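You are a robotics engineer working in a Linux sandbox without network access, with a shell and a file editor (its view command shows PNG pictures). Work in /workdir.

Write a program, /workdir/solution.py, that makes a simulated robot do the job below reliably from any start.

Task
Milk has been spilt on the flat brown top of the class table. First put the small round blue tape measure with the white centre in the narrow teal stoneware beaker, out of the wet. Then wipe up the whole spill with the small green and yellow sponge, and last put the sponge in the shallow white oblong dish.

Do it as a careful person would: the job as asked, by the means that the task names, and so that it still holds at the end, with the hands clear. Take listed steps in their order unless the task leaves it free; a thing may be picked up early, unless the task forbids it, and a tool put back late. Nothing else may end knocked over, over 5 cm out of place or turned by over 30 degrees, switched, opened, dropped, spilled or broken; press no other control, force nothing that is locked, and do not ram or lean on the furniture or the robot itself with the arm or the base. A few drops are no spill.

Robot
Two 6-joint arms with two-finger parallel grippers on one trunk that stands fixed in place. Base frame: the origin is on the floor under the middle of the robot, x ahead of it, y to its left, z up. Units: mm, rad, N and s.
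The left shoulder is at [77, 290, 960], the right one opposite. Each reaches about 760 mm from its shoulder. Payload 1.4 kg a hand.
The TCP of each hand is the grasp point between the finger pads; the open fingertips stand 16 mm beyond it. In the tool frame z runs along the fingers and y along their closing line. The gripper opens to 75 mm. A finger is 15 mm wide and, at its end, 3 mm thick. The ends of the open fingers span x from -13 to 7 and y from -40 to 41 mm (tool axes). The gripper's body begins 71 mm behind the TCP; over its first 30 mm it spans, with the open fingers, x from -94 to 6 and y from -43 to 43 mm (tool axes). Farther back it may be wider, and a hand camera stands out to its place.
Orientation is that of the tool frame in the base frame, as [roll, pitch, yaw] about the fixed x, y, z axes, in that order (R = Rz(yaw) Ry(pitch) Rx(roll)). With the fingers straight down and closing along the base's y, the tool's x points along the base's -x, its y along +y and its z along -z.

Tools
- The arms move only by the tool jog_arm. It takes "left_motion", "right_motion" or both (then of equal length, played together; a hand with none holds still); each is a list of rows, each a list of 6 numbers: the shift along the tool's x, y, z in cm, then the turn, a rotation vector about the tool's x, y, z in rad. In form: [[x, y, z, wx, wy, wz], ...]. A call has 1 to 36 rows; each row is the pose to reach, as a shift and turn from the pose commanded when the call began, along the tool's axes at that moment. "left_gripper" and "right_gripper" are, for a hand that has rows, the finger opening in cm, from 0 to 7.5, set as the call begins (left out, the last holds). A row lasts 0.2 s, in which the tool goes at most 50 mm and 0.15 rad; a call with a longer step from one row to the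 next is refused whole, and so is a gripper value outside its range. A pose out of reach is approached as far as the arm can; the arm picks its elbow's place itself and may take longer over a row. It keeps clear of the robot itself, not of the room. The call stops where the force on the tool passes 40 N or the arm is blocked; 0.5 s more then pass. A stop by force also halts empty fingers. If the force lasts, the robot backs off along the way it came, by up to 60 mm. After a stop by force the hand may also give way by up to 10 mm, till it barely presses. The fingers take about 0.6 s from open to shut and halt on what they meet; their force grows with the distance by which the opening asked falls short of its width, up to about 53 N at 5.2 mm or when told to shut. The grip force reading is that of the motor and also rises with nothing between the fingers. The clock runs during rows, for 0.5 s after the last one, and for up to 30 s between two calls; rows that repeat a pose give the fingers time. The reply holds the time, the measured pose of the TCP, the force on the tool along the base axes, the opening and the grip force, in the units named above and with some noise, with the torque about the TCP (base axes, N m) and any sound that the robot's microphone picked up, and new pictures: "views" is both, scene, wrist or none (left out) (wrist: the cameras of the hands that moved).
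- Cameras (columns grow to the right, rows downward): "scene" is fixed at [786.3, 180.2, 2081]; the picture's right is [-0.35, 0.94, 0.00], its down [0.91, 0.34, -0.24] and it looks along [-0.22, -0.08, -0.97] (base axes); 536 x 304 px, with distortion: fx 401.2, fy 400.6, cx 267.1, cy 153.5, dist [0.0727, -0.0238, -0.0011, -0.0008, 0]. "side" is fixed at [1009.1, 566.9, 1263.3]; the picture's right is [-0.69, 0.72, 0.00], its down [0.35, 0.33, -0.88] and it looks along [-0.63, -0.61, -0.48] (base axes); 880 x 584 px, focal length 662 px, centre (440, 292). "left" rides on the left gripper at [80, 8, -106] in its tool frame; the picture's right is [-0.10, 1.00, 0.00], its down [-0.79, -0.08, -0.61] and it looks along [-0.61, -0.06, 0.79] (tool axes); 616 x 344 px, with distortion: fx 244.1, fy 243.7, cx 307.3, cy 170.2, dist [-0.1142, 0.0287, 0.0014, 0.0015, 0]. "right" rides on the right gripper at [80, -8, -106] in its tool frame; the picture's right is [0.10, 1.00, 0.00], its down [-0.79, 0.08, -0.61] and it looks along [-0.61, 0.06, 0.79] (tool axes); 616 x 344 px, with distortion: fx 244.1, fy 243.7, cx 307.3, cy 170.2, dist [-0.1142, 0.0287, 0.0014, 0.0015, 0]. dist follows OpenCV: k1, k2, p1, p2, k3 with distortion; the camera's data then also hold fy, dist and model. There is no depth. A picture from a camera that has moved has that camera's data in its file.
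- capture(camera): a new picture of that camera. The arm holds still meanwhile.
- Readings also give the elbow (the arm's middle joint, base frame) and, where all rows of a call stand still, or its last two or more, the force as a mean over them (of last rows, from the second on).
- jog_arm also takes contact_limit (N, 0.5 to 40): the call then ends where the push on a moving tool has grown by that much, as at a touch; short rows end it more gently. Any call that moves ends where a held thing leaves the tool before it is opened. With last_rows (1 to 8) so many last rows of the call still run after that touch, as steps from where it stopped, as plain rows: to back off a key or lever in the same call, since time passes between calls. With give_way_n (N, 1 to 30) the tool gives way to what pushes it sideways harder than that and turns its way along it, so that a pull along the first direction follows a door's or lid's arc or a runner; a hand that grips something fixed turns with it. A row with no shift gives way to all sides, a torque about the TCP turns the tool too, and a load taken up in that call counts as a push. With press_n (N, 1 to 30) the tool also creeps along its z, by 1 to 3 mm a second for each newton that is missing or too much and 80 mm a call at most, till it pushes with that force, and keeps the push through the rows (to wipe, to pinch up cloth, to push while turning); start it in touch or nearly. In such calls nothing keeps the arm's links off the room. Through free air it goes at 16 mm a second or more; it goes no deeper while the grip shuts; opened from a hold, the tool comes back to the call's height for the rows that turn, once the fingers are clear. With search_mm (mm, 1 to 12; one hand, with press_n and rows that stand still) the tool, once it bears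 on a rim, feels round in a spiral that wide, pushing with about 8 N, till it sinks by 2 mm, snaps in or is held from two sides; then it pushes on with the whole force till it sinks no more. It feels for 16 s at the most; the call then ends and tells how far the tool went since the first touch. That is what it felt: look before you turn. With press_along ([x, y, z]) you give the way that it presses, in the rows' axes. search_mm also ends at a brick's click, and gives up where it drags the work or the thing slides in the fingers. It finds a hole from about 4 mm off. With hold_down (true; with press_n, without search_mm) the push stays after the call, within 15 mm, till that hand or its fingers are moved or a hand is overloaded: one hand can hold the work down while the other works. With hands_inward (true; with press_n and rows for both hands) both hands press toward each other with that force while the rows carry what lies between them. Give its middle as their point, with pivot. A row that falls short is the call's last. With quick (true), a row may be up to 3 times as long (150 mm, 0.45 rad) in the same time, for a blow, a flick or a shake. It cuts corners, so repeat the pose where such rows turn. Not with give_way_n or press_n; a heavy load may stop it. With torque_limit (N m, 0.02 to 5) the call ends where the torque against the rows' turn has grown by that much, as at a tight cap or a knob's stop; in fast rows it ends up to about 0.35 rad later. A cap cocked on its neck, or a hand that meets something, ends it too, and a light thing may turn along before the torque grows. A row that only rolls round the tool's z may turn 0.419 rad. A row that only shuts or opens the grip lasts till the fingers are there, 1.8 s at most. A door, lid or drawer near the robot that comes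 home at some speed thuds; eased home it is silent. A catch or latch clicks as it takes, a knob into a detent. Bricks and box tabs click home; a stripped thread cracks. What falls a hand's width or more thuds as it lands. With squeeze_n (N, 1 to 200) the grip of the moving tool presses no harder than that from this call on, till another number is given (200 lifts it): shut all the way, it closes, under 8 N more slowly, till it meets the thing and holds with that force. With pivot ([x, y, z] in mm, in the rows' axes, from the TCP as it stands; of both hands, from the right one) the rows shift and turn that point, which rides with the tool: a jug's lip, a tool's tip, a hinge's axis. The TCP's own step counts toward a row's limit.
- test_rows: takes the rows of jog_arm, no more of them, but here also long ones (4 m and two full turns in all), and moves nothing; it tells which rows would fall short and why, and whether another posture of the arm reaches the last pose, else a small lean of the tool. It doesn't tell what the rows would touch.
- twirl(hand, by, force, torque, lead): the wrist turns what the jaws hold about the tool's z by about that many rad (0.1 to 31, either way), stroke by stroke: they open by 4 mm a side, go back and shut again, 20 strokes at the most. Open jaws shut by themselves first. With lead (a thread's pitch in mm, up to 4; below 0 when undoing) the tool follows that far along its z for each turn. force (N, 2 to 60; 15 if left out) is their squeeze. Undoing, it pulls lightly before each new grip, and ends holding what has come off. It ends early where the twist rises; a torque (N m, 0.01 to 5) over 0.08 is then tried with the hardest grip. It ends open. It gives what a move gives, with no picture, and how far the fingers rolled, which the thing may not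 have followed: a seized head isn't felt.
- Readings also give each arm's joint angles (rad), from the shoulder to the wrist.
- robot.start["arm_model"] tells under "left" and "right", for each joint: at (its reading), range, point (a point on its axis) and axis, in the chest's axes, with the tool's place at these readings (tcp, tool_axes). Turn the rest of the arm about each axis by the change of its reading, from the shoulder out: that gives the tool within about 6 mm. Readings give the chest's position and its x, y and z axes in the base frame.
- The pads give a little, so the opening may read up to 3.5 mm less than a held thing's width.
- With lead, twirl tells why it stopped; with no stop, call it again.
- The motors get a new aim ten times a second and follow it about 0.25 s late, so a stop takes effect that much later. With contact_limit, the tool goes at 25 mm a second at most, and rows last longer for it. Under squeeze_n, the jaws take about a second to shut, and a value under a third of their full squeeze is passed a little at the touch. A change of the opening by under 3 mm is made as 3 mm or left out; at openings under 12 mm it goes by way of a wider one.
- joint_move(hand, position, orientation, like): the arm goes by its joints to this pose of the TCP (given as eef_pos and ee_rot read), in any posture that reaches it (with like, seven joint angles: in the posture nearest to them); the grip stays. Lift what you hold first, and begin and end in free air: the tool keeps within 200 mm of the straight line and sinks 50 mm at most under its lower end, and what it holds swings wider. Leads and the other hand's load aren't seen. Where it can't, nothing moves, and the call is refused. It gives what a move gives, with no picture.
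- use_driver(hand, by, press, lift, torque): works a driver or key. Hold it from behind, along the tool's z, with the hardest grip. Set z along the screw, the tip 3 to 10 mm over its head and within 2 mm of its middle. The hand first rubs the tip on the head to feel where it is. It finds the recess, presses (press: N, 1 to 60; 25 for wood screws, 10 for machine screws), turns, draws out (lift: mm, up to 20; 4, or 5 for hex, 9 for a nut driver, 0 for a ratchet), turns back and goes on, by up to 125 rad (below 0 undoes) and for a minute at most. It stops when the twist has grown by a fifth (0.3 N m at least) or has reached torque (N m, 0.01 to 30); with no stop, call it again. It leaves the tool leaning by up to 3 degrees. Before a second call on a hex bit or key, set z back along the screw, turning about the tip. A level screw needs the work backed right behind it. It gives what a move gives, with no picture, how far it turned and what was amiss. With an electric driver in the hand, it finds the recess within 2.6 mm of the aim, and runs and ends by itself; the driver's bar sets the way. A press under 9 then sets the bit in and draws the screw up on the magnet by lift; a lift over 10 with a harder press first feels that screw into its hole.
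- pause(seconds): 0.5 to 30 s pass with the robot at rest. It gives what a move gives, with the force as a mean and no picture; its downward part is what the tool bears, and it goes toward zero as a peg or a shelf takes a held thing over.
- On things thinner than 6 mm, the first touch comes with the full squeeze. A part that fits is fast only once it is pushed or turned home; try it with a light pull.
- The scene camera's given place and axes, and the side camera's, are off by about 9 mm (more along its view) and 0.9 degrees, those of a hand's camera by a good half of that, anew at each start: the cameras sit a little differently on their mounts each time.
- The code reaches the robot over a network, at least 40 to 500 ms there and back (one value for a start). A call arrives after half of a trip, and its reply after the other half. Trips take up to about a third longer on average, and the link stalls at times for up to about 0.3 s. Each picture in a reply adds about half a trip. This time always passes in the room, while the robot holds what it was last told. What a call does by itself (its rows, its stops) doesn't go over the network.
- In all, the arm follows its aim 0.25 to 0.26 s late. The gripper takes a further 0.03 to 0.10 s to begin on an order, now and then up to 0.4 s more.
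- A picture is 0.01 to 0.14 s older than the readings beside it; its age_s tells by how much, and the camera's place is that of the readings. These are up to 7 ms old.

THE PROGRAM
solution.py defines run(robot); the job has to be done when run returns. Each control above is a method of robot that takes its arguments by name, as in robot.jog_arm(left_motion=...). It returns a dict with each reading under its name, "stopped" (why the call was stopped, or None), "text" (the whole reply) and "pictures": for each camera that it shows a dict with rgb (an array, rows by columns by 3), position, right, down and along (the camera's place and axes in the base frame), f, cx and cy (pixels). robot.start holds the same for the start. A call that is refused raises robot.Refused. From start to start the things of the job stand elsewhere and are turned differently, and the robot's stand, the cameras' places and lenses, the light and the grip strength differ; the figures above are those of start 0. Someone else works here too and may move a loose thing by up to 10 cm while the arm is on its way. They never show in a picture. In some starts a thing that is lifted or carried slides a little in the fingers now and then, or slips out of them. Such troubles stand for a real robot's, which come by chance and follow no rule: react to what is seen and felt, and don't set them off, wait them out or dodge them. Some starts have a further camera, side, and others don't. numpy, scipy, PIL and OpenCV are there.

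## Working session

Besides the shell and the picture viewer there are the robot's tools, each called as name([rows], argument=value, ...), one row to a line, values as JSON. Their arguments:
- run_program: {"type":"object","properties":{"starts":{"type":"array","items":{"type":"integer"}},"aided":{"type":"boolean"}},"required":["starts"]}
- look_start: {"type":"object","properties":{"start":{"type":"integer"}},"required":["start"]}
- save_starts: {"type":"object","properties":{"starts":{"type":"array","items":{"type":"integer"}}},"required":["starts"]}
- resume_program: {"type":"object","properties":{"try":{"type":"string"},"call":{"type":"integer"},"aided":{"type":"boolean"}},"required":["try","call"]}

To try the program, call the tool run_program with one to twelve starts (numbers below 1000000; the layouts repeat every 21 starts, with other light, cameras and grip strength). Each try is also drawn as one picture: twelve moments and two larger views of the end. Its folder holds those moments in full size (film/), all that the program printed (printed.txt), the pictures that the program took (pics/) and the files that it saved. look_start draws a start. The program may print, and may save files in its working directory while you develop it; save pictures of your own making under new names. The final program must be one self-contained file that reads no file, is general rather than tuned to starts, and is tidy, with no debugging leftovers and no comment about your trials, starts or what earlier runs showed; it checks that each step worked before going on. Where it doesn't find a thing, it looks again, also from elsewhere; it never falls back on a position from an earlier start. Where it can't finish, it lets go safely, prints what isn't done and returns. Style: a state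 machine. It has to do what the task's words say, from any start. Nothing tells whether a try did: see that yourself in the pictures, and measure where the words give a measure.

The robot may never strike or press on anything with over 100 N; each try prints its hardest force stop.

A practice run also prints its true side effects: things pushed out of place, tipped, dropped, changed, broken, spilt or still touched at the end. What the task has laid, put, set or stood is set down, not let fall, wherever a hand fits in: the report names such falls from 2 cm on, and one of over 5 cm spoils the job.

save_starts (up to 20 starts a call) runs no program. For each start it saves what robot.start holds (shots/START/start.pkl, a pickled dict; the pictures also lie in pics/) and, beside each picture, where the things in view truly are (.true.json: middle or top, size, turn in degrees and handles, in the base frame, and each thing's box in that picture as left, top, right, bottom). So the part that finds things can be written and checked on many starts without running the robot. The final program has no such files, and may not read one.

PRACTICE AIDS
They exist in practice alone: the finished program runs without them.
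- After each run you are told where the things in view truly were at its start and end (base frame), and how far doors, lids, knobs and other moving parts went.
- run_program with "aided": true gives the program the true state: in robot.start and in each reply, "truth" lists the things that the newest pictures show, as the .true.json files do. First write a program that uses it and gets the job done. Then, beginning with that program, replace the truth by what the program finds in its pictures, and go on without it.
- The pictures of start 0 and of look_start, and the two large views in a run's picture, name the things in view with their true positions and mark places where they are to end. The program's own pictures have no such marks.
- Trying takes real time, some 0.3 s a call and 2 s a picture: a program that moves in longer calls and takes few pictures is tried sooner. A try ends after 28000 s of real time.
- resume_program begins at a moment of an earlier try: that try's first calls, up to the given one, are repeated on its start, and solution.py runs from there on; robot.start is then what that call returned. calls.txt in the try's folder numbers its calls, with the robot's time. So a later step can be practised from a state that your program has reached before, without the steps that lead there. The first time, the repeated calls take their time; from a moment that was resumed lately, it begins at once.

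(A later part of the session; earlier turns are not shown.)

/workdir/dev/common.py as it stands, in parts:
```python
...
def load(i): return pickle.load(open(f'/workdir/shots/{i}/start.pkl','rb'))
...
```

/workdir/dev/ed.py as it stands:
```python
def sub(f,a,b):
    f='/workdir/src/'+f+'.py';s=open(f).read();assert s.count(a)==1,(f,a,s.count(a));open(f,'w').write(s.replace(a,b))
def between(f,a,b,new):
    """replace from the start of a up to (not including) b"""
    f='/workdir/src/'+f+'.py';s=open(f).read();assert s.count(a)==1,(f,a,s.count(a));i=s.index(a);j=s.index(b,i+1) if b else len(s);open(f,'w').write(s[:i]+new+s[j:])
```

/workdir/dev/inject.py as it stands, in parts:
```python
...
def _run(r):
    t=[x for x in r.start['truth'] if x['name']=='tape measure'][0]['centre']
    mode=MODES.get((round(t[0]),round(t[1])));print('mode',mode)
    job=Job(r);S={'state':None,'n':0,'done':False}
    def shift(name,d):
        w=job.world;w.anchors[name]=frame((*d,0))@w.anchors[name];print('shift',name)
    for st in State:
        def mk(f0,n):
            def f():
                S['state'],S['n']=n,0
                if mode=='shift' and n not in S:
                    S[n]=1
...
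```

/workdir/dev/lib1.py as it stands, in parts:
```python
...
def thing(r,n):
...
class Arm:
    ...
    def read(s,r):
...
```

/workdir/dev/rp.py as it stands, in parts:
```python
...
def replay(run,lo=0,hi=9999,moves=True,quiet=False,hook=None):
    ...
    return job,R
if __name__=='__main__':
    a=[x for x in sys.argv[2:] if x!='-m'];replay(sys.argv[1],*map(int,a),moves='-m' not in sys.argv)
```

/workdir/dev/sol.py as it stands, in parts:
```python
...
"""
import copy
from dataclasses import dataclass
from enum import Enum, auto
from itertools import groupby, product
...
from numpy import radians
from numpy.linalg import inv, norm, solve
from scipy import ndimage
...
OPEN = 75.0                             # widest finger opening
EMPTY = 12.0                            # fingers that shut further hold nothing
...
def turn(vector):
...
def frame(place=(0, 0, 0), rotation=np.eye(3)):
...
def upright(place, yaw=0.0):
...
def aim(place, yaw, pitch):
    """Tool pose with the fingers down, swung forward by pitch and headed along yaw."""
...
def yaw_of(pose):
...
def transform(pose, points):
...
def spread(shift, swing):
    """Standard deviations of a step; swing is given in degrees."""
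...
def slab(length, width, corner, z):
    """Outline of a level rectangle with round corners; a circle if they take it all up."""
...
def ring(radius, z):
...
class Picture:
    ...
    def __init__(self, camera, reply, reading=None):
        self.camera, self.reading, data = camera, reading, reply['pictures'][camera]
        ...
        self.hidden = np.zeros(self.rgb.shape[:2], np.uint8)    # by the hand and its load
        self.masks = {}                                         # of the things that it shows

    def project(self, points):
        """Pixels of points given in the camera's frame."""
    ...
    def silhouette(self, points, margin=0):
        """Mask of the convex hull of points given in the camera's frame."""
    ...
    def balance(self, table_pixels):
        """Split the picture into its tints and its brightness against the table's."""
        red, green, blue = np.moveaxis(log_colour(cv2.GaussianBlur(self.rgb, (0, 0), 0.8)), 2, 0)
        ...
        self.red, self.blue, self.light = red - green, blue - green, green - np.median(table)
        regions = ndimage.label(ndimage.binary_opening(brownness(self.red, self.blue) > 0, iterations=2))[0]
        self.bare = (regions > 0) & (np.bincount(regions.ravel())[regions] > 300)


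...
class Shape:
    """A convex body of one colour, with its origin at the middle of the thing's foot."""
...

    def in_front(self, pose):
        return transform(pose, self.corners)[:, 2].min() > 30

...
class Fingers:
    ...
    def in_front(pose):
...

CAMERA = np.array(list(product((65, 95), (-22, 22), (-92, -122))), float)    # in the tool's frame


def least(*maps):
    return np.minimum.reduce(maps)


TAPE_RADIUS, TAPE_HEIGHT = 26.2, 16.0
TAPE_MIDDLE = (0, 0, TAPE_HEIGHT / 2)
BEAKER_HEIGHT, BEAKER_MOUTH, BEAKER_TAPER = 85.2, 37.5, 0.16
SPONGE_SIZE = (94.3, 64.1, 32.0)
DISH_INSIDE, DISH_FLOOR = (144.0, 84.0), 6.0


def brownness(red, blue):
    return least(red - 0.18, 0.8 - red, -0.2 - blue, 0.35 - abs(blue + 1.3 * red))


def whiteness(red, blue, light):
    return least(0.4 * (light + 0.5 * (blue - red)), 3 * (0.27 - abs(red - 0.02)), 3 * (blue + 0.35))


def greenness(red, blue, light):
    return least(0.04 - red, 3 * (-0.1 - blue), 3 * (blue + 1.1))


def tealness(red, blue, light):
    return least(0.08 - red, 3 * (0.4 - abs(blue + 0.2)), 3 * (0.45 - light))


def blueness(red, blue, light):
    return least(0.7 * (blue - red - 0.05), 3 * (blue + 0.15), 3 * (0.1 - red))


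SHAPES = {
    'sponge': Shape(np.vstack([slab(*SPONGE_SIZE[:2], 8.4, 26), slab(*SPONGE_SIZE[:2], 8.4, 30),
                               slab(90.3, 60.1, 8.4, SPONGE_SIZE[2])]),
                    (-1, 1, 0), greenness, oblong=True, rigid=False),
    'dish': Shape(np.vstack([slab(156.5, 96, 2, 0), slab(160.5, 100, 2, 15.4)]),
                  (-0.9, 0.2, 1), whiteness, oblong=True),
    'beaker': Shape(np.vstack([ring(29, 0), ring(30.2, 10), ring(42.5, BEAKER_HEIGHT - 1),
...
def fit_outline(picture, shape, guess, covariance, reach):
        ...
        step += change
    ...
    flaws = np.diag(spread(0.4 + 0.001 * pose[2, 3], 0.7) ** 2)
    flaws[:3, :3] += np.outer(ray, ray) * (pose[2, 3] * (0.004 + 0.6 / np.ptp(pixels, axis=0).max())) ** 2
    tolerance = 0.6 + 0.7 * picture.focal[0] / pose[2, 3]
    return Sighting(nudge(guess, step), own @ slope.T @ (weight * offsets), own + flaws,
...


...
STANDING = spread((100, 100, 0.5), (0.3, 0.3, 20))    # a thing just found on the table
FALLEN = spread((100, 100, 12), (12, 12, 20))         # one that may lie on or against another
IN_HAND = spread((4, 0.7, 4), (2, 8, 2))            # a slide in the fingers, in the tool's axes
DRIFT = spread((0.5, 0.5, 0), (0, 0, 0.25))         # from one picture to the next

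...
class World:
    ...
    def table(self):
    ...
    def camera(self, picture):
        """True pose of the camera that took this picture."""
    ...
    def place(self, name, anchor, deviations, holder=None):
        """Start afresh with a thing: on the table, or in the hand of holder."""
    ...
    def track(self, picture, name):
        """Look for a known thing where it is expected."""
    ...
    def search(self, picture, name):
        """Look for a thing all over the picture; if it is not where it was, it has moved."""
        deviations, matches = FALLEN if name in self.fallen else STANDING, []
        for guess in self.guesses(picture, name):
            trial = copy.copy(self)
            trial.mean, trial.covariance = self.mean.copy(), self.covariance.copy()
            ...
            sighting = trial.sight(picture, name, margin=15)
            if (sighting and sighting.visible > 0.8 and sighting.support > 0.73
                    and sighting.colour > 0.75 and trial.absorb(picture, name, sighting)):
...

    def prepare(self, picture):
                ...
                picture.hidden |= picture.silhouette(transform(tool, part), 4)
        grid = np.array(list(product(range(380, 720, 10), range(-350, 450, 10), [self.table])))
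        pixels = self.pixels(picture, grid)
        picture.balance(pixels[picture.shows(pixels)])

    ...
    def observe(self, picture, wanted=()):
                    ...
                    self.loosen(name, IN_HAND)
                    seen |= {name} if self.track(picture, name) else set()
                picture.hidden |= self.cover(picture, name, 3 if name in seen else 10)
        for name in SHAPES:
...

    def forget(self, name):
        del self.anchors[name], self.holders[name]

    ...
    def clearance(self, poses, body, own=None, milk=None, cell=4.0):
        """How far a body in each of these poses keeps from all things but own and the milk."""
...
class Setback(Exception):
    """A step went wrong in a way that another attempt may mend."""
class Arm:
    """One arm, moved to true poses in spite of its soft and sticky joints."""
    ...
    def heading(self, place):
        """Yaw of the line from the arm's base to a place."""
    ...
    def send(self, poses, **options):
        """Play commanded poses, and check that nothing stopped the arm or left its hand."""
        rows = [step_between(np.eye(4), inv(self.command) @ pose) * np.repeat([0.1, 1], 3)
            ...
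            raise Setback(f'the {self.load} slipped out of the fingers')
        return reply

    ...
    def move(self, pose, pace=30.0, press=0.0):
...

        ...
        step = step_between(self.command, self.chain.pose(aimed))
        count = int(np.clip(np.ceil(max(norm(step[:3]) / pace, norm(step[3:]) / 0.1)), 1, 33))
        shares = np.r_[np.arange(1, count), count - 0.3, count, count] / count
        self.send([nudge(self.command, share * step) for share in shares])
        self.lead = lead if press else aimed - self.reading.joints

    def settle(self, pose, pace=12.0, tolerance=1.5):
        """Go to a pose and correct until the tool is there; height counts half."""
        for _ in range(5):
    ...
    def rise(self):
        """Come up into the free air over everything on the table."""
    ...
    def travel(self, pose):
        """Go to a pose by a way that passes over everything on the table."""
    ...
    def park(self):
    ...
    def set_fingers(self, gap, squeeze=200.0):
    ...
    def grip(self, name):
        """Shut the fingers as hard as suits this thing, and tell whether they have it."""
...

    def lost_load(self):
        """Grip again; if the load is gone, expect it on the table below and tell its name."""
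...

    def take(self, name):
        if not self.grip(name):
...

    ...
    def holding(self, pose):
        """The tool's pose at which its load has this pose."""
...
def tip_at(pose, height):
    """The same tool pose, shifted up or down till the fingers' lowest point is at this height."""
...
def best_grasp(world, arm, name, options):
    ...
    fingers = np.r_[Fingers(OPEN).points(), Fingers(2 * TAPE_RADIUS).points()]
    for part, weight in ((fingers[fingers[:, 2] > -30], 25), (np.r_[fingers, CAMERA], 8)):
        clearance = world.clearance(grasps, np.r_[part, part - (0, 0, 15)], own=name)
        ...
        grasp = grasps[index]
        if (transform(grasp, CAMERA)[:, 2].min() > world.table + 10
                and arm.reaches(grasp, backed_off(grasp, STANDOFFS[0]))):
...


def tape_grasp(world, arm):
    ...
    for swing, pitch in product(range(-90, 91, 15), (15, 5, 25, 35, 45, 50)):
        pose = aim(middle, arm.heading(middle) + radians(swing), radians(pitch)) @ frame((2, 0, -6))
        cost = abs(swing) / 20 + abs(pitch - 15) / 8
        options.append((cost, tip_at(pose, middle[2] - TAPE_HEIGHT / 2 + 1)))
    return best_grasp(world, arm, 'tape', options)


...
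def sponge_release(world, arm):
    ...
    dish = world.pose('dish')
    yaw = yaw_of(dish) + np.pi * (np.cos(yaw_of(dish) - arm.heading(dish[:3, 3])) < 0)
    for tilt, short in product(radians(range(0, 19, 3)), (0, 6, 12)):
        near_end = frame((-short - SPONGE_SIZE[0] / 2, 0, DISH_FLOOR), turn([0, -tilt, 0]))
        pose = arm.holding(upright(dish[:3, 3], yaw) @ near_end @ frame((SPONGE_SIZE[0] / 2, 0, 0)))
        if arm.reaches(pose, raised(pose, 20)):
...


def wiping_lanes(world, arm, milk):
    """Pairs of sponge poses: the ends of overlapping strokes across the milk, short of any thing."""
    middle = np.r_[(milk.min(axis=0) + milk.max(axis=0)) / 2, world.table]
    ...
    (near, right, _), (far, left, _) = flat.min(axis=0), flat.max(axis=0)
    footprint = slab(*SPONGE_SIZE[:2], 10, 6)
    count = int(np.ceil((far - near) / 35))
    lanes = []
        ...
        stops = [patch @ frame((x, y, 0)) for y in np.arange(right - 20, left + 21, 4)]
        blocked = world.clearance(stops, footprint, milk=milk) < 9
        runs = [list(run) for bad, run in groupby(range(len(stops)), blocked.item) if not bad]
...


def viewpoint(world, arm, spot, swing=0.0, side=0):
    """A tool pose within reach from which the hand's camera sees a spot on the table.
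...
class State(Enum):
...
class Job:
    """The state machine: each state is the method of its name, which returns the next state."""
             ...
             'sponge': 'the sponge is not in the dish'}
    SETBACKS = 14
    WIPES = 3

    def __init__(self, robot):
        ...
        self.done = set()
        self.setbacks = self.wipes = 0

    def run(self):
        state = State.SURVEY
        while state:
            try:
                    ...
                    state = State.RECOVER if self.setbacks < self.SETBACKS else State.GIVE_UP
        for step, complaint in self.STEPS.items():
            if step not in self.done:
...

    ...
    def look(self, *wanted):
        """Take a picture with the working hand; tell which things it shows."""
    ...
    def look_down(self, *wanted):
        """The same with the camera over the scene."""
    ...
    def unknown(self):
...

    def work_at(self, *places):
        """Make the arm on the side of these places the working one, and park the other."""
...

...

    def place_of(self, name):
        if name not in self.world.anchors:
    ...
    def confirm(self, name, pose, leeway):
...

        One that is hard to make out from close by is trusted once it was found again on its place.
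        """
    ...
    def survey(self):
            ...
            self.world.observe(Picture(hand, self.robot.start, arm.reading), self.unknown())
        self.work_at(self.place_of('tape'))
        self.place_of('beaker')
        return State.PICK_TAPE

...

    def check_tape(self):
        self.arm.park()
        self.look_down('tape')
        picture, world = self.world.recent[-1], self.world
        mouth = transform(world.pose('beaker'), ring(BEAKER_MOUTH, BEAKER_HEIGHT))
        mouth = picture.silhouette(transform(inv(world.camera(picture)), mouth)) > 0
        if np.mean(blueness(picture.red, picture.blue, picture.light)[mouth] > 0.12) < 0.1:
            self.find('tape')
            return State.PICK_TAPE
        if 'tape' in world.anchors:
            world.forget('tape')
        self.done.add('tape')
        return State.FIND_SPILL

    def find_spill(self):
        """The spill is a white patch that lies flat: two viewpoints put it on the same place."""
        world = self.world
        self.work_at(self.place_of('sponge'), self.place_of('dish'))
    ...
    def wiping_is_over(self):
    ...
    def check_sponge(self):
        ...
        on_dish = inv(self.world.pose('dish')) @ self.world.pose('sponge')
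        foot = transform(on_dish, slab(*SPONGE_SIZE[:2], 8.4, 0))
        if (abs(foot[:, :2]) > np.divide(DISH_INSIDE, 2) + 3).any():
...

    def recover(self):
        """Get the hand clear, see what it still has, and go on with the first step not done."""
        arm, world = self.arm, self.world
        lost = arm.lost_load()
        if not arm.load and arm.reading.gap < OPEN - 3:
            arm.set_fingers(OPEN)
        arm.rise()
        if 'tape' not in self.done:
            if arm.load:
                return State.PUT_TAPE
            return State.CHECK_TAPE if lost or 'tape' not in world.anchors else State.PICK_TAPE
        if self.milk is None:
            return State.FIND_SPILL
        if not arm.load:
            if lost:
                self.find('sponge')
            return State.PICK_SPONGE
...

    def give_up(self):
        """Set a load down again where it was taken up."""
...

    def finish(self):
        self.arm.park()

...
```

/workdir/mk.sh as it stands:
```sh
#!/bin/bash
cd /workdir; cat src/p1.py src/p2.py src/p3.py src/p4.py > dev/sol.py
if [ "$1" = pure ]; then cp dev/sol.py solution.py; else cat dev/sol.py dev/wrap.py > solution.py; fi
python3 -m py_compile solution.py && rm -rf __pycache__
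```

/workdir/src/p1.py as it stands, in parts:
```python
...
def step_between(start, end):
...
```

```bash
cd /workdir/dev && python3 - <<'E'
from ed import *
# ---- p1
sub('p1',"import copy\nfrom dataclasses","import copy\nfrom collections import Counter\nfrom dataclasses")
sub('p1',"""        regions = ndimage.label(ndimage.binary_opening(brownness(self.red, self.blue) > 0, iterations=2))[0]
""","""        brown = ndimage.binary_opening(brownness(self.red, self.blue) > 0, iterations=2)
        regions = ndimage.label(brown)[0]
""")
sub('p1','''        """Split the picture into its tints and its brightness against the table's."""''','''        """Split the picture into tints and brightness against the table's; mark bare table."""''')
sub('p1',"""        self.masks = {}                                         # of the things that it shows
""","""        self.masks = {}                                         # of the things that it shows
        self.red = self.blue = self.light = self.bare = None    # maps that balance() makes
""")
sub('p1',"""    def in_front(self, pose):
        return transform(pose, self.corners)""","""    def in_front(self, pose):
        return transform(pose, self.corners)""")
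sub('p1',"""    return least(0.4 * (light + 0.5 * (blue - red)), 3 * (0.27 - abs(red - 0.02)), 3 * (blue + 0.35))""","""    return least(0.4 * light + 0.2 * (blue - red), 3 * (0.27 - abs(red - 0.02)), 3 * (blue + 0.35))""")
sub('p1',"""    flaws[:3, :3] += np.outer(ray, ray) * (pose[2, 3] * (0.004 + 0.6 / np.ptp(pixels, axis=0).max())) ** 2
""","""    range_error = pose[2, 3] * (0.004 + 0.6 / np.ptp(pixels, axis=0).max())
    flaws[:3, :3] += np.outer(ray, ray) * range_error ** 2
""")
between('p1',"CAMERA = np.array","SHAPES = {",'''def least(*maps):
    return np.minimum.reduce(maps)


def brownness(red, blue):
    return least(red - 0.18, 0.8 - red, -0.2 - blue, 0.35 - abs(blue + 1.3 * red))


def whiteness(red, blue, light):
    return least(0.4 * light + 0.2 * (blue - red), 3 * (0.27 - abs(red - 0.02)), 3 * (blue + 0.35))


def greenness(red, blue, light):
    return least(0.04 - red, 3 * (-0.1 - blue), 3 * (blue + 1.1))


def tealness(red, blue, light):
    return least(0.08 - red, 3 * (0.4 - abs(blue + 0.2)), 3 * (0.45 - light))


def blueness(red, blue, light):
    return least(0.7 * (blue - red - 0.05), 3 * (blue + 0.15), 3 * (0.1 - red))


HAND_CAMERA = np.array(list(product((65, 95), (-22, 22), (-92, -122))), float)    # its corners
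TAPE_RADIUS, TAPE_HEIGHT = 26.2, 16.0
TAPE_MIDDLE = (0, 0, TAPE_HEIGHT / 2)
BEAKER_HEIGHT, BEAKER_MOUTH, BEAKER_TAPER = 85.2, 37.5, 0.16
SPONGE_LENGTH, SPONGE_WIDTH, SPONGE_HEIGHT = 94.3, 64.1, 32.0
DISH_INSIDE, DISH_FLOOR = (144.0, 84.0), 6.0


def sponge_outline(z, inset=0.0):
    return slab(SPONGE_LENGTH - 2 * inset, SPONGE_WIDTH - 2 * inset, 8.4, z)


''')
sub('p1',"""    'sponge': Shape(np.vstack([slab(*SPONGE_SIZE[:2], 8.4, 26), slab(*SPONGE_SIZE[:2], 8.4, 30),
                               slab(90.3, 60.1, 8.4, SPONGE_SIZE[2])]),
                    (-1, 1, 0), greenness, oblong=True, rigid=False),""","""    'sponge': Shape(np.vstack([sponge_outline(26), sponge_outline(30),
                               sponge_outline(SPONGE_HEIGHT, inset=2)]),
                    (-1, 1, 0), greenness, oblong=True, rigid=False),    # its green layer""")
# ---- p2
sub('p2',"""IN_HAND = spread((4, 0.7, 4), (2, 8, 2))            # a slide in the fingers, in the tool's axes
DRIFT = spread((0.5, 0.5, 0), (0, 0, 0.25))         # from one picture to the next""","""IN_HAND = spread((4, 0.7, 4), (2, 8, 2))              # a slide in the fingers, in the tool's axes
DRIFT = spread((0.5, 0.5, 0), (0, 0, 0.25))           # from one picture to the next""")
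sub('p2',"""        deviations, matches = FALLEN if name in self.fallen else STANDING, []
""","""        deviations, matches = FALLEN if name in self.fallen else STANDING, []
        enough = 0.65 if SHAPES[name].glossy else 0.73
""")
sub('p2',"sighting.visible > 0.8 and sighting.support > 0.73","sighting.visible > 0.8 and sighting.support > enough")
sub('p2',"""        grid = np.array(list(product(range(380, 720, 10), range(-350, 450, 10), [self.table])))
        pixels = self.pixels(picture, grid)
""","""        ahead = np.array(list(product(range(380, 720, 10), range(-350, 450, 10), [self.table])))
        pixels = self.pixels(picture, ahead)
""")
sub('p2',"""        del self.anchors[name], self.holders[name]""","""        self.anchors.pop(name, None)
        self.holders.pop(name, None)""")
sub('p2',"""                    seen |= {name} if self.track(picture, name) else set()
                picture.hidden""","""                    if self.track(picture, name):
                        seen.add(name)
                picture.hidden""")
sub('p2',"""                seen |= {name} if self.track(picture, name) else set()
        seen |=""","""                if self.track(picture, name):
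                    seen.add(name)
        seen |=""")
# ---- p3
sub('p3',"""        count = int(np.clip(np.ceil(max(norm(step[:3]) / pace, norm(step[3:]) / 0.1)), 1, 33))
""","""        distance = max(norm(step[:3]), 300 * abs(goal - self.reading.joints).max())
        count = int(np.clip(np.ceil(max(distance / pace, norm(step[3:]) / 0.1)), 1, 33))
""")
# ---- p4
sub('p4',"np.r_[fingers, CAMERA]","np.r_[fingers, HAND_CAMERA]")
sub('p4',"transform(grasp, CAMERA)","transform(grasp, HAND_CAMERA)")
sub('p4',"""        pose = aim(middle, arm.heading(middle) + radians(swing), radians(pitch)) @ frame((2, 0, -6))
        cost = abs(swing) / 20 + abs(pitch - 15) / 8
        options.append((cost, tip_at(pose, middle[2] - TAPE_HEIGHT / 2 + 1)))""","""        pose = aim(middle, arm.heading(middle) + radians(swing), radians(pitch))
        cost = abs(swing) / 20 + abs(pitch - 15) / 8
        options.append((cost, tip_at(pose @ frame((2, 0, -6)), middle[2] - TAPE_HEIGHT / 2 + 1)))""")
sub('p4',"""    yaw = yaw_of(dish) + np.pi * (np.cos(yaw_of(dish) - arm.heading(dish[:3, 3])) < 0)
    for tilt, short in product(radians(range(0, 19, 3)), (0, 6, 12)):
        near_end = frame((-short - SPONGE_SIZE[0] / 2, 0, DISH_FLOOR), turn([0, -tilt, 0]))
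        pose = arm.holding(upright(dish[:3, 3], yaw) @ near_end @ frame((SPONGE_SIZE[0] / 2, 0, 0)))""","""    backward = np.cos(yaw_of(dish) - arm.heading(dish[:3, 3])) < 0
    dish = upright(dish[:3, 3], yaw_of(dish) + np.pi * backward)
    for tilt, short in product(radians(range(0, 19, 3)), (0, 6, 12)):
        near_end = frame((-short - SPONGE_LENGTH / 2, 0, DISH_FLOOR), turn([0, -tilt, 0]))
        pose = arm.holding(dish @ near_end @ frame((SPONGE_LENGTH / 2, 0, 0)))""")
sub('p4','''"""Pairs of sponge poses: the ends of overlapping strokes across the milk, short of any thing."""''','''"""Pairs of sponge poses: the ends of overlapping strokes across the milk, clear of things."""''')
sub('p4',"    footprint = slab(*SPONGE_SIZE[:2], 10, 6)\n","")
sub('p4',"world.clearance(stops, footprint, milk=milk)","world.clearance(stops, sponge_outline(6), milk=milk)")
sub('p4',"slab(*SPONGE_SIZE[:2], 8.4, 0)","sponge_outline(0)")
sub('p4',"""    SETBACKS = 14
    WIPES = 3
""","""    VISITS = 14     # to any one state, before the job is given up
    WIPES = 3
""")
sub('p4',"self.setbacks = self.wipes = 0","self.wipes = 0")
between('p4',"        state = State.SURVEY\n","        for step, complaint","""        state, visits = State.SURVEY, Counter()
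        ending = {State.GIVE_UP: State.FINISH, State.FINISH: None}
        while state:
            visits[state] += 1
            if visits[state] > self.VISITS:
                state = State.GIVE_UP
            try:
                state = getattr(self, state.name.lower())()
            except (Setback, self.robot.Refused, LinAlgError, cv2.error) as trouble:
                print(f'{state.name}: {trouble}')
                state = ending.get(state, State.RECOVER)
""")
sub('p1',"from numpy.linalg import inv, norm, solve","from numpy.linalg import LinAlgError, inv, norm, solve")
between('p4',"    def work_at(self, *places):","    def place_of(self, name):",'''    def park(self, but=None):
        for arm in self.arms.values():
            if arm is not but:
                arm.park()

    def work_at(self, *places):
        """Make the arm on the side of these places the working one, and park the other."""
        self.arm = self.arms['left' if np.mean([place[1] for place in places]) > 0 else 'right']
        self.park(but=self.arm)

    def roam(self, near=None):
        """Bring the hand's camera to one viewpoint after another: round near, then all over."""
        arm = self.arm
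        aside = arm.side if arm.load == 'sponge' else 0
        views = [(near, 0, aside), (near, 0.5, -aside), (near, -0.5, aside)]
        views += [((x, arm.side * y), 0, 0) for y, x in product((80, 250, -80, -250), (620, 470))]
        for spot, swing, side in views:
            pose = None if spot is None else viewpoint(self.world, arm, spot, swing, side)
            if pose is not None:
                arm.travel(pose)
                yield

    def find(self, name):
        """Look for a thing from ever more places, and at last from above the scene."""
        near = self.world.pose(name)[:2, 3] if name in self.world.anchors else None
        for _ in self.roam(near):
            if name in self.look(*dict.fromkeys([name] + self.unknown())):
                return
        self.park()
        if name not in self.look_down(name):
            raise Setback(f'the {name} is not to be seen')

''')
sub('p4','''        One that is hard to make out from close by is trusted once it was found again on its place.''','''        One that is hard to make out from close by is trusted once it was found again in its place.''')
sub('p4',"""        self.work_at(self.place_of('tape'))
        self.place_of('beaker')
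        return State.PICK_TAPE""","""        self.park(but=self.arm)
        return State.PICK_TAPE""")
between('p4',"    def check_tape(self):","    def find_spill(self):",'''    def check_tape(self):
        """The tape is in the beaker if its blue shows in the mouth from above."""
        world = self.world
        self.place_of('beaker')
        self.park()
        self.look_down('tape', 'beaker')
        picture = world.recent[-1]
        mouth = transform(world.pose('beaker'), ring(BEAKER_MOUTH, BEAKER_HEIGHT))
        mouth = picture.silhouette(transform(inv(world.camera(picture)), mouth)) > 0
        blue = blueness(picture.red, picture.blue, picture.light) > 0.12
        if np.sum(blue & mouth) <= 0.1 * np.sum(mouth):
            return State.PICK_TAPE
        world.forget('tape')
        self.done.add('tape')
        return State.FIND_SPILL

''')
sub('p4',"""        self.arm.park()
        seen |= self.look_down""","""        self.park()
        seen |= self.look_down""")
between('p4',"    def recover(self):","    def give_up(self):",'''    def recover(self):
        """See what the hand still has, get it clear, and go on with the first step not done."""
        arm = self.arm
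        arm.check_load()
        if not arm.load and arm.reading.gap < OPEN - 3:
            arm.set_fingers(OPEN)
        arm.rise()
        if 'tape' not in self.done:
            return State.PUT_TAPE if arm.load else State.CHECK_TAPE
        if self.milk is None:
            return State.FIND_SPILL
        if not arm.load:
            return State.PICK_SPONGE
        return State.PUT_SPONGE if self.wiping_is_over() else State.CHECK_SPILL

''')
sub('p4',"""    def finish(self):
        self.arm.park()""","""    def finish(self):
        self.park()""")
between('p3',"    def lost_load(self):","    def take(self, name):",'''    def check_load(self):
        """Grip the load again; if it is gone, expect it on the table below."""
        name, self.load = self.load, None
        if name is None:
            return
        pose, held = self.world.pose(name), True
        try:
            held = self.grip(name)
        finally:
            self.load = name if held else None
        if not held:
            self.world.place(name, upright(pose[:3, 3] * (1, 1, 0), yaw_of(pose)), FALLEN)
            self.world.fallen.add(name)

''')
E
cd .. && ./mk.sh && awk 'length>100{print FILENAME": "FNR": "length}' src/*.py; python3 -m pyflakes dev/sol.py 2>&1 | head; grep -n "load" src/p3.py
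```

```text
python3.13: No module named pyflakes
23:        self.load = None
52:        if self.load and self.reading.gap < EMPTY:
53:            raise Setback(f'the {self.load} slipped out of the fingers')
135:    def check_load(self):
136:        """Grip the load again; if it is gone, expect it on the table below."""
137:        name, self.load = self.load, None
144:            self.load = name if held else None
157:        self.load = name
161:        name, self.load = self.load, None
167:        """The tool's pose at which its load has this pose."""
168:        return pose @ inv(self.world.relative(self.load))
```

```bash
cd /workdir/dev && python3 - <<'E'
from ed import *
between('p3',"    def check_load(self):","    def take(self, name):",'''    def check_load(self):
        """Grip the load again; if it is gone, expect it on the table below."""
        if self.load and not self.grip(self.load) and self.reading.gap < EMPTY:
            name, self.load = self.load, None
            pose = self.world.pose(name)
            self.world.place(name, upright(pose[:3, 3] * (1, 1, 0), yaw_of(pose)), FALLEN)
            self.world.fallen.add(name)

''')
sub('p3',"""        if self.load and self.reading.gap < EMPTY:
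            raise Setback(f'the {self.load} slipped out of the fingers')
        return reply""","        return reply")
sub('p3',"check that nothing stopped the arm or left its hand.","check that nothing stopped the arm.")
sub('p3',"""        self.lead = lead if press else aimed - self.reading.joints
""","""        self.lead = lead if press else aimed - self.reading.joints
        if self.load and self.reading.gap < EMPTY:
            raise Setback(f'the {self.load} slipped out of the fingers')
""")
between('p4',"        aside = arm.side if arm.load == 'sponge' else 0","            if pose is not None:\n                arm.travel(pose)\n                yield","""        views = [((x, arm.side * y), 0, 0) for y, x in product((80, 250, -80, -250), (620, 470))]
        if near is not None:
            aside = arm.side if arm.load == 'sponge' else 0
            views = [(near, 0, aside), (near, 0.5, -aside), (near, -0.5, aside)] + views
        for spot, swing, side in views:
            pose = viewpoint(self.world, arm, spot, swing, side)
""")
E
python3 - <<'E'
import re
s=open('/workdir/dev/inject.py').read()
s=s.replace("MODES={","MODES={(410,-185):'blank',(395,-174):'nobeaker',(395,-239):'nodish',(404,-177):('tape','put_tape',3,.9),(394,-165):('sponge','put_sponge',2,.95),")
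s=s.replace("    job=Job(r);","""    if mode=='blank':
        r.start=dict(r.start);r.start['pictures']={c:{**p,'rgb':p['rgb']*0+60} for c,p in r.start['pictures'].items()};r.log[0]=('start',{},r.start)
    if mode in('nobeaker','nodish'):
        def no(*a): raise Setback('unreachable (injected)')
        globals()['beaker_pitch' if mode=='nobeaker' else 'sponge_release']=no;Job.VISITS=3
    job=Job(r);""")
open('/workdir/dev/inject.py','w').write(s)
E
cd .. && ./mk.sh && cat dev/inject.py >> solution.py && python3 - <<'E'
import ast,re
src=open('/workdir/dev/sol.py').read();t=ast.parse(src)
names=[n.name for n in ast.walk(t) if isinstance(n,(ast.FunctionDef,ast.ClassDef))]+[x.id for n in ast.walk(t) if isinstance(n,ast.Assign) for tg in n.targets for x in ast.walk(tg) if isinstance(x,ast.Name)]+[a.asname or a.name for n in ast.walk(t) if isinstance(n,(ast.Import,ast.ImportFrom)) for a in n.names]
print('once only:',sorted({n for n in names if len(re.findall(r'\b'+n+r'\b',src))<2}))
E
```

```text
once only: ['check_spill', 'check_sponge', 'check_tape', 'find_spill', 'finish', 'give_up', 'pick_sponge', 'pick_tape', 'put_sponge', 'put_tape', 'recover', 'survey']
```

run_program(starts=[100,101,103,104,105,9], aided=true)

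```text
start 100: the program ran to its end; ended at 245 s after 113 calls; force stops 0; side effects: none; picture: runs/023_start100/film.png
truly, at the start (base frame, mm): tape measure middle [410.0, -185.0, 748.0], turned 8.0 degrees; stoneware beaker middle [650.0, -50.0, 783.0], turned 0.0 degrees; sponge middle [510.0, 70.0, 756.0]; wool soap dish top [710.0, 100.0, 746.0], turned 0.0 degrees; cotton reel middle [479.0, -67.0, 763.0], turned -25.0 degrees; punch needle pack middle [552.0, -211.0, 752.0], turned -35.0 degrees
truly, at the end (base frame, mm): tape measure middle [650.0, -50.0, 760.0], turned 8.0 degrees; stoneware beaker middle [650.0, -50.0, 783.0], turned -1.0 degrees; sponge middle [704.0, 97.0, 762.0]; wool soap dish top [710.0, 100.0, 746.0], turned 0.0 degrees; punch needle pack middle [552.0, -211.0, 752.0], turned -35.0 degrees; cotton reel middle [479.0, -67.0, 763.0], turned -25.0 degrees; yarn ball middle [699.0, -285.0, 780.0], turned -15.0 degrees; yarn ball middle [674.0, -175.0, 780.0], turned 10.0 degrees; marker pen middle [585.0, -73.0, 749.0], turned -60.0 degrees
truly, parts that move: straw mobile turns from -90 (shut) to 90 (open) degrees: 0 at the start, 0 to 0 on the way, 0 at the end
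mode blank
114 calls None

start 101: the program ran to its end; ended at 57 s after 29 calls; force stops 0; side effects: sponge was laid on the spill, not wiped over it; picture: runs/023_start101/film.png
truly, at the start (base frame, mm): tape measure middle [395.0, -174.0, 748.0], turned 16.0 degrees; stoneware beaker middle [650.0, -50.0, 783.0], turned 0.0 degrees; sponge middle [510.0, 70.0, 756.0]; wool soap dish top [710.0, 100.0, 746.0], turned 0.0 degrees; cotton reel middle [479.0, -67.0, 763.0], turned -25.0 degrees; punch needle pack middle [552.0, -211.0, 752.0], turned -35.0 degrees
truly, at the end (base frame, mm): tape measure middle [394.0, -174.0, 748.0], turned 16.0 degrees; stoneware beaker middle [650.0, -50.0, 783.0], turned 0.0 degrees; sponge middle [510.0, 70.0, 756.0]; wool soap dish top [710.0, 100.0, 746.0], turned 0.0 degrees; punch needle pack middle [552.0, -211.0, 752.0], turned -35.0 degrees; cotton reel middle [479.0, -67.0, 763.0], turned -25.0 degrees; yarn ball middle [699.0, -285.0, 780.0], turned -15.0 degrees; yarn ball middle [674.0, -175.0, 780.0], turned 10.0 degrees; marker pen middle [585.0, -73.0, 749.0], turned -60.0 degrees
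mode nobeaker
PUT_TAPE: unreachable (injected)
PUT_TAPE: unreachable (injected)
PUT_TAPE: unreachable (injected)
Not done: the tape measure is not in the beaker.
Not done: the milk is not wiped up.
Not done: the sponge is not in the dish.
30 calls 56.8

start 103: the program ran to its end; ended at 233 s after 112 calls; force stops 0; side effects: none; picture: runs/023_start103/film.png
truly, at the start (base frame, mm): tape measure middle [395.0, -239.0, 748.0], turned 162.0 degrees; stoneware beaker middle [650.0, -100.0, 783.0], turned 0.0 degrees; sponge middle [510.0, 20.0, 756.0]; wool soap dish top [710.0, 50.0, 746.0], turned 0.0 degrees; cotton reel middle [479.0, -117.0, 763.0], turned -25.0 degrees; punch needle pack middle [552.0, -261.0, 752.0], turned -35.0 degrees; marker pen middle [585.0, -123.0, 749.0], turned -60.0 degrees
truly, at the end (base frame, mm): tape measure middle [650.0, -100.0, 758.0], turned 146.0 degrees; stoneware beaker middle [650.0, -100.0, 783.0], turned 0.0 degrees; sponge middle [510.0, 23.0, 756.0]; wool soap dish top [710.0, 50.0, 746.0], turned 0.0 degrees; punch needle pack middle [552.0, -261.0, 752.0], turned -35.0 degrees; cotton reel middle [479.0, -117.0, 763.0], turned -25.0 degrees; marker pen middle [585.0, -123.0, 749.0], turned -60.0 degrees; yarn ball middle [674.0, -225.0, 780.0], turned 10.0 degrees; yarn ball middle [699.0, -335.0, 780.0], turned -15.0 degrees
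truly, parts that move: straw mobile turns from -90 (shut) to 90 (open) degrees: 0 at the start, 0 to 0 on the way, 0 at the end
mode nodish
PICK_TAPE: the tape is not seen where it was
PUT_SPONGE: unreachable (injected)
PUT_SPONGE: unreachable (injected)
PUT_SPONGE: unreachable (injected)
Not done: the sponge is not in the dish.
113 calls 233.1

start 104: the program ran to its end; ended at 208 s after 95 calls; force stops 0; side effects: none; picture: runs/023_start104/film.png
truly, at the start (base frame, mm): tape measure middle [404.0, -177.0, 748.0], turned 93.0 degrees; stoneware beaker middle [650.0, -50.0, 783.0], turned 0.0 degrees; sponge middle [510.0, 70.0, 756.0]; wool soap dish top [710.0, 100.0, 746.0], turned 0.0 degrees; cotton reel middle [479.0, -67.0, 763.0], turned -25.0 degrees
truly, at the end (base frame, mm): tape measure middle [650.0, -50.0, 759.0], turned 102.0 degrees; stoneware beaker middle [650.0, -50.0, 783.0], turned 0.0 degrees; sponge middle [705.0, 98.0, 762.0]; wool soap dish top [710.0, 100.0, 746.0], turned 0.0 degrees; punch needle pack middle [552.0, -211.0, 752.0], turned -35.0 degrees; cotton reel middle [479.0, -67.0, 763.0], turned -25.0 degrees; yarn ball middle [699.0, -285.0, 780.0], turned -15.0 degrees; yarn ball middle [674.0, -175.0, 780.0], turned 10.0 degrees; marker pen middle [585.0, -73.0, 749.0], turned -60.0 degrees
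truly, parts that move: straw mobile turns from -90 (shut) to 90 (open) degrees: 0 at the start, 0 to 0 on the way, 0 at the end
mode ('tape', 'put_tape', 3, 0.9)
injected at [641.2, -60.1, 849.1] [([650.0, -50.0, 759.0], 8)]
PUT_TAPE: the right arm stopped: injected loss
94 calls None

start 105: the program ran to its end; ended at 363 s after 173 calls; force stops 0; side effects: sponge was dropped, not set down; sponge was let fall 8 cm into its place; picture: runs/023_start105/film.png
truly, at the start (base frame, mm): tape measure middle [394.0, -165.0, 748.0], turned -143.0 degrees; stoneware beaker middle [650.0, -50.0, 783.0], turned 0.0 degrees; sponge middle [510.0, 70.0, 756.0]; wool soap dish top [710.0, 100.0, 746.0], turned 0.0 degrees; cotton reel middle [479.0, -67.0, 763.0], turned -25.0 degrees; punch needle pack middle [552.0, -211.0, 752.0], turned -35.0 degrees
truly, at the end (base frame, mm): tape measure middle [650.0, -50.0, 760.0], turned -154.0 degrees; stoneware beaker middle [650.0, -50.0, 783.0], turned 0.0 degrees; sponge middle [706.0, 99.0, 762.0]; wool soap dish top [707.0, 101.0, 746.0], turned 0.0 degrees; punch needle pack middle [552.0, -211.0, 752.0], turned -35.0 degrees; cotton reel middle [479.0, -67.0, 763.0], turned -25.0 degrees; yarn ball middle [699.0, -285.0, 780.0], turned -15.0 degrees; yarn ball middle [674.0, -175.0, 780.0], turned 10.0 degrees; marker pen middle [585.0, -73.0, 749.0], turned -60.0 degrees
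truly, parts that move: straw mobile turns from -90 (shut) to 90 (open) degrees: 0 at the start, 0 to 0 on the way, 0 at the end
mode ('sponge', 'put_sponge', 2, 0.95)
injected at [672.3, 121.3, 881.1] [([685.0, 112.0, 766.0], None)]
PUT_SPONGE: the left arm stopped: injected loss
PICK_SPONGE: the fingers missed the sponge
PICK_SPONGE: the sponge is not seen where it was
172 calls None

start 9: the program ran to its end; ended at 246 s after 109 calls; force stops 0; side effects: none; picture: runs/023_start9/film.png
truly, at the start (base frame, mm): tape measure middle [391.0, -162.0, 748.0], turned 97.0 degrees; stoneware beaker middle [650.0, -50.0, 783.0], turned 0.0 degrees; sponge middle [510.0, 70.0, 756.0]; wool soap dish top [710.0, 100.0, 746.0], turned 0.0 degrees; cotton reel middle [479.0, -67.0, 763.0], turned -25.0 degrees; punch needle pack middle [552.0, -211.0, 752.0], turned -35.0 degrees; marker pen middle [585.0, -73.0, 749.0], turned -60.0 degrees; yarn ball middle [674.0, -175.0, 780.0], turned 10.0 degrees
truly, at the end (base frame, mm): tape measure middle [651.0, -50.0, 760.0], turned 148.0 degrees; stoneware beaker middle [650.0, -50.0, 783.0], turned 0.0 degrees; sponge middle [699.0, 98.0, 762.0]; wool soap dish top [710.0, 100.0, 746.0], turned 0.0 degrees; punch needle pack middle [552.0, -211.0, 752.0], turned -35.0 degrees; cotton reel middle [479.0, -67.0, 763.0], turned -25.0 degrees; yarn ball middle [699.0, -285.0, 780.0], turned -15.0 degrees; yarn ball middle [674.0, -175.0, 780.0], turned 10.0 degrees; marker pen middle [585.0, -73.0, 749.0], turned -60.0 degrees
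truly, parts that move: straw mobile turns from -90 (shut) to 90 (open) degrees: 0 at the start, 0 to 0 on the way, 0 at the end
mode shift
shift beaker
PUT_TAPE: the beaker had moved
shift sponge
shift dish
110 calls None
```

```bash
cd /workdir/dev && python3 sum.py 023_start105 | tr '|' '\n' | cut -c1-160; echo; python3 - <<'E'
import pickle,numpy as np
L=pickle.load(open('/workdir/runs/023_start105/calls.pkl','rb'))
last=None
for i,(n,k,r) in enumerate(L):
    if i<82: continue
    t=[x for x in r.get('truth',[]) if x['name']=='sponge']
    if t and ('left_gripper' in k or (last is not None and np.abs(np.subtract(t[0]['centre'],last)).max()>3)):
        print(i,r.get('time'),t[0]['centre'],t[0].get('size'),'tcp',r.get('left_eef_pos'),'gap',r.get('left_finger_gap'),k.get('left_gripper',''))
    if t: last=t[0]['centre']
E
```

```text
## 023_start105 172 
 23 tape slid [4. 3. 7.] gap 50.5 
 25 tape slid [ 4. -1.  5.] gap 50.2 
 34 tape released at [650. -50. 760.] from [648. -50. 822.] 
 86 STOP injected loss 
 86 sponge released at [685. 112. 766.] from [650. 295. 858.] 
 147 dish moved [710. 100. 746.] -> [706. 101. 746.] 
 161 sponge released at [706.  99. 762.] from [703.  99. 764.]

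84 176.7 [650.0, 295.0, 858.0] None tcp [644.4, 294.2, 876.7] gap 30.8 
86 187.9 [685.0, 112.0, 766.0] None tcp [672.3, 121.3, 881.1] gap 0.0 
87 189.7 [685.0, 112.0, 766.0] None tcp [672.3, 121.3, 881.1] gap 0.0 0.0
88 191.4 [685.0, 112.0, 766.0] None tcp [672.3, 121.4, 881.1] gap 75.0 7.5
117 257.3 [685.0, 112.0, 766.0] None tcp [587.5, 133.4, 765.3] gap 0.0 0.0
118 259.0 [685.0, 112.0, 766.0] None tcp [590.0, 132.7, 766.9] gap 74.5 7.5
146 312.7 [687.0, 114.0, 765.0] None tcp [680.2, 107.7, 785.9] gap 28.6 0.0
147 315.0 [687.0, 115.0, 858.0] None tcp [680.0, 107.6, 881.0] gap 28.5 
148 317.5 [646.0, 291.0, 848.0] None tcp [643.4, 292.2, 868.9] gap 28.5 
150 321.0 [678.0, 102.0, 856.0] None tcp [669.9, 96.5, 878.4] gap 28.5 
151 322.3 [676.0, 103.0, 849.0] None tcp [668.8, 97.2, 871.4] gap 28.5 
153 325.8 [696.0, 99.0, 773.0] None tcp [689.4, 95.2, 795.6] gap 28.5 
154 327.1 [702.0, 97.0, 774.0] None tcp [695.8, 93.7, 797.2] gap 28.5 
155 328.4 [699.0, 100.0, 765.0] None tcp [692.9, 97.3, 788.3] gap 28.5 
157 331.0 [701.0, 100.0, 774.0] None tcp [694.2, 95.5, 797.3] gap 28.5 
158 333.2 [700.0, 100.0, 766.0] None tcp [692.7, 94.5, 789.1] gap 28.5 
161 338.2 [706.0, 99.0, 762.0] None tcp [697.8, 93.2, 787.5] gap 74.8 7.5
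165 351.7 [706.0, 99.0, 762.0] None tcp [698.0, 94.2, 834.7] gap 0.0 0.0
166 353.6 [706.0, 99.0, 762.0] None tcp [698.4, 94.3, 834.9] gap 74.8 7.5
```

```bash
cd /workdir/dev && python3 rp.py 023_start105 88 146 | cut -c1-170 | grep -v " err .* gap 7[45]" | head -48; python3 ov.py 023_start105 92 95 104 115 >/dev/null
```

```text
PUT_SPONGE: the left arm stopped: injected loss
 89 == PICK_SPONGE
 91    look l  |SP 1.0/0.74/0.8 [-27.9  -1.3  21. ] |DI 1.0/0.97/0.8 [-10.1  -4.3  -6.1] |BE 1.0/0.96/0.9 [-10.7  -1.7  -4. ]
 93    look l  |SP 1.0/0.94/1.0 [-8.2 -4.5 -4.6] |DI 1.0/0.93/0.9 [-10.   -3.9  -5.9] |BE 1.0/0.96/0.9 [-11.2  -1.9  -3.8]
 99    look l  |SP 0.4/0.97/1.0 [-7.9 -4.3 -3.6] |BE 0.8/0.79/0.9 [-9.9 -2.7 -3.6]
105    look l  |SP 0.3/0.82/1.0 [-8.  -3.9 -3.6] |BE 0.9/0.81/0.9 [-10.3  -2.7  -3.3]
111    look l  |SP 0.4/0.89/1.0 [-7.3 -3.9 -3.7] |be 0.6/0.38/0.9 
PICK_SPONGE: the fingers missed the sponge
118 == RECOVER
119 == PICK_SPONGE
121    look l  |SP 1.0/1.00/1.0 [-7.9 -4.9 -4. ] |DI 1.0/1.00/1.0 [-9.2 -4.8 -5.5] |BE 1.0/1.00/0.9 [-10.1  -2.8  -3.6]
123    look l  |SP 1.0/0.93/1.0 [-8.7 -4.5 -3.6] |DI 1.0/0.67/1.0 [-9.1 -4.7 -5.4] |BE 1.0/0.90/0.9 [-10.3  -3.1  -3.5]
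125    look l  |SP 1.0/0.85/1.0 [-9.9 -3.  -3.2] |di 1.0/0.49/1.0  |BE 0.9/0.95/0.9 [-10.   -2.6  -3.4]
127    look l  |SP 1.0/0.79/0.8 [-10.9  -2.7  -3. ] |di 1.0/0.54/1.0  |be 0.3/1.00/0.9 
133    look l  |sp 0.7/0.96/0.7  |di 0.9/0.60/0.9 
PICK_SPONGE: the sponge is not seen where it was
133 == RECOVER
134 == PICK_SPONGE
136    look l  |SP 1.0/0.96/1.0 [-9.4 -3.6 -2.7] |DI 1.0/0.97/1.0 [-9.7 -4.  -5. ] |BE 1.0/0.99/0.9 [-10.1  -2.4  -3.1]
138    look l  |SP 1.0/0.93/1.0 [-10.4  -4.   -2.5] |DI 1.0/0.67/1.0 [-9.8 -3.8 -4.9] |BE 1.0/0.89/0.9 [-10.7  -2.7  -3. ]
140    look l  |SP 1.0/0.89/1.0 [-11.   -2.5  -2.3] |di 1.0/0.47/1.0  |BE 0.9/0.97/0.9 [-10.5  -2.2  -3. ]
142    look l  |SP 1.0/0.82/0.8 [-11.7  -2.6  -2.3] |di 1.0/0.54/1.0  |be 0.3/1.00/0.9 
145    look l  |sp 0.7/0.96/0.6  |di 0.9/0.62/0.9 Traceback (most recent call last):
  File "/workdir/dev/ov.py", line 16, in <module>
    cv2.imwrite('m.png',np.vstack([np.hstack(ims[i:i+2]) for i in range(0,len(ims),2)])[...,::-1])
                        ~~~~~~~~~^^^^^^^^^^^^^^^^^^^^^^^^^^^^^^^^^^^^^^^^^^^^^^^^^^^^^^
    return _nx.concatenate(arrs, 0, dtype=dtype, casting=casting)
           ~~~~~~~~~~~~~~~^^^^^^^^^^^^^^^^^^^^^^^^^^^^^^^^^^^^^^^
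ValueError: need at least one array to concatenate
```

```bash
cd /workdir/dev && python3 rp.py 023_start105 93 126 | cut -c1-150 | grep -v "look" | sed -n '1,9p;17,30p'; python3 - <<'E'
import pickle,numpy as np
np.set_printoptions(precision=2,suppress=True,linewidth=200)
L=pickle.load(open('/workdir/runs/023_start105/calls.pkl','rb'))
for i in (86,88,89,90,92,94,95,96,98,104,120,122,124):
    n,k,r=L[i];print(i,n,np.array(r['left_joint angles']),r['left_eef_pos'],r['left_elbow'],len(k.get('left_motion',[])))
print(L[95][2]['text'][:300])
E
```

```text
PUT_SPONGE: the left arm stopped: injected loss
 94 207.1 l [732. 102. 831.] y-174 p41 err [-144.8   23.2  -10.3] [-14. -25.  47.] gap 75.0 
 95 208.4 l [732. 102. 831.] y-174 p41 err [-141.2   25.    -6.3] [-15. -25.  47.] gap 75.0 
 96 209.8 l [732. 102. 831.] y-174 p41 err [-141.1   25.    -6.1] [-15. -25.  47.] gap 75.0 
 97 211.1 l [732. 102. 831.] y-174 p41 err [-141.    25.1   -6.1] [-15. -25.  47.] gap 75.0 
 98 212.4 l [732. 102. 831.] y-174 p41 err [-141.    25.1   -6.1] [-15. -25.  47.] gap 75.0 
100 215.2 l [703. 105. 798.] y-174 p40 err [-135.    28.9  -10.5] [ -9. -21.  47.] gap 75.0 
101 216.5 l [703. 105. 798.] y-174 p40 err [-134.9   28.9  -10.4] [ -9. -21.  47.] gap 75.0 
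102 217.8 l [703. 105. 798.] y-174 p40 err [-134.8   28.9  -10.3] [ -9. -21.  47.] gap 75.0 
112 239.4 l [682. 107. 772.] y-173 p41 err [-103.4   24.8  -12.5] [ -8. -23.  45.] gap 74.8 
113 242.3 l [682. 107. 772.] y-173 p41 err [-103.4   24.9  -12.5] [ -8. -23.  45.] gap 74.8 
114 245.2 l [682. 107. 772.] y-173 p41 err [-103.4   24.9  -12.5] [ -8. -23.  45.] gap 75.0 
115 248.1 l [682. 107. 772.] y-173 p41 err [-103.4   24.9  -12.5] [ -8. -23.  45.] gap 75.0 
116 251.1 l [682. 107. 772.] y-173 p41 err [-103.5   24.9  -12.5] [ -8. -23.  45.] gap 75.0 
PICK_SPONGE: the fingers missed the sponge
118 == RECOVER
119 261.3 l [579. 132. 867.] y-128 p26 err [-4.1  1.9 -6.9] [-1. -4.  0.] gap 74.5 
119 == PICK_SPONGE
120 266.8 l [587. 138. 922.] y-17 p30 err [0.1 1.3 1.6] [-0. -0.  0.] gap 74.5 
122 270.4 l [564.  79. 871.] y6 p48 err [-1.   1.4 -2.2] [-0.  0. -0.] gap 74.5 
124 273.8 l [614.  91. 824.] y6 p48 err [-0.2 -0.9  2.5] [-0. -0.  0.] gap 74.5 
126 276.9 l [646. 101. 795.] y6 p48 err [-0.6 -0.4  2.5] [-0. -0.  0.] gap 74.5 
PICK_SPONGE: the sponge is not seen where it was
86 jog_arm [0.33 0.99 0.   0.94 0.39 1.78 0.2 ] [672.3, 121.3, 881.1] [287.9, 222.8, 1103.9] 9
88 jog_arm [0.33 0.99 0.   0.94 0.39 1.78 0.2 ] [672.3, 121.4, 881.1] [287.9, 222.8, 1103.9] 3
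89 joint_move [0.33 0.99 0.   0.94 0.39 1.78 0.2 ] [672.3, 121.4, 881.1] [287.9, 222.8, 1103.9] 0
90 jog_arm [0.29 0.78 0.   1.02 0.8  1.59 0.01] [584.4, 147.2, 925.0] [257.2, 241.2, 1147.9] 7
92 jog_arm [0.48 0.55 0.   1.54 0.3  1.97 0.35] [551.9, 103.2, 913.2] [200.8, 226.9, 1184.8] 8
94 jog_arm [ 0.24  1.24  0.    0.5   1.31  1.08 -2.02] [596.7, 125.0, 830.6] [321.9, 236.9, 1047.0] 35
95 jog_arm [ 0.23  1.25  0.    0.44  1.34  1.07 -2.03] [600.2, 126.9, 834.7] [323.8, 237.9, 1042.1] 3
96 jog_arm [ 0.23  1.25  0.    0.44  1.34  1.07 -2.03] [600.3, 126.9, 834.9] [323.8, 237.9, 1042.1] 3
98 jog_arm [ 0.23  1.25  0.    0.44  1.34  1.07 -2.03] [600.4, 127.0, 834.9] [323.8, 237.9, 1042.1] 3
104 jog_arm [ 0.24  1.26  0.    0.58  1.31  1.11 -2.03] [579.1, 134.6, 795.9] [324.0, 237.0, 1042.0] 3
120 jog_arm [0.29 0.82 0.   0.92 0.83 1.59 0.  ] [594.5, 140.5, 933.6] [264.0, 237.9, 1139.9] 23
122 jog_arm [0.55 0.73 0.   1.41 0.3  2.14 0.39] [568.5, 79.3, 879.8] [228.0, 197.8, 1157.1] 8
124 jog_arm [0.48 0.94 0.   1.2  0.25 2.1  0.33] [619.9, 88.7, 839.8] [267.1, 192.0, 1116.1] 8
time: 208.4
left_eef_pos: [600.2, 126.9, 834.7]
left_ee_rot: [2.808, 0.389, 0.789]
left_ft_force: [-8.5, 1.3, -0.1]
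left_moment: [0.0, -0.05, 0.03]
left_finger_gap: 75.0
left_grasp_force: 0.0
left_joint angles: [0.232, 1.255, 0.0, 0.442, 1.34, 1.073, -2.03]
left_elbow: [323.8, 237.9, 1042.1]
right_e
```

```bash
cd /workdir/dev && cat > t20.py <<'E'
import io,contextlib
from rp import *
from multiprocessing import Pool
def one(d):
    run=d.split('/')[-1];E=[];m0=Arm.move
    def mv(s,p,pace=30.,press=0.):
        m0(s,p,pace,press);E.append((norm(step_between(s.pose,p)[:3]),press,np.degrees(norm(step_between(s.pose,p)[3:]))))
    Arm.move=mv
    with contextlib.redirect_stdout(io.StringIO()): job,R=replay(run,quiet=True)
    Arm.move=m0;E=np.array(E)
    return run,R.i,len(R.log),E[E[:,1]==0,0].max().round(),E[E[:,1]>0,0].max(initial=0).round(),E[:,2].max().round()
if __name__=='__main__':
    for s in Pool(4).map(one,[f'x/022_start{n}' for n in (101,102,104,105,106,107,110,111)]+['x/023_start100','x/023_start9']): print(*s)
E
python3 t20.py
```

```text
022_start101 94 95 11.0 31.0 6.0
022_start102 99 100 9.0 30.0 5.0
022_start104 102 103 8.0 29.0 5.0
022_start105 100 101 15.0 30.0 5.0
022_start106 87 88 18.0 29.0 6.0
022_start107 94 95 9.0 30.0 6.0
022_start110 94 95 10.0 32.0 6.0
022_start111 99 100 11.0 30.0 5.0
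023_start100 113 114 11.0 31.0 6.0
023_start9 19 110 168.0 0.0 29.0
```

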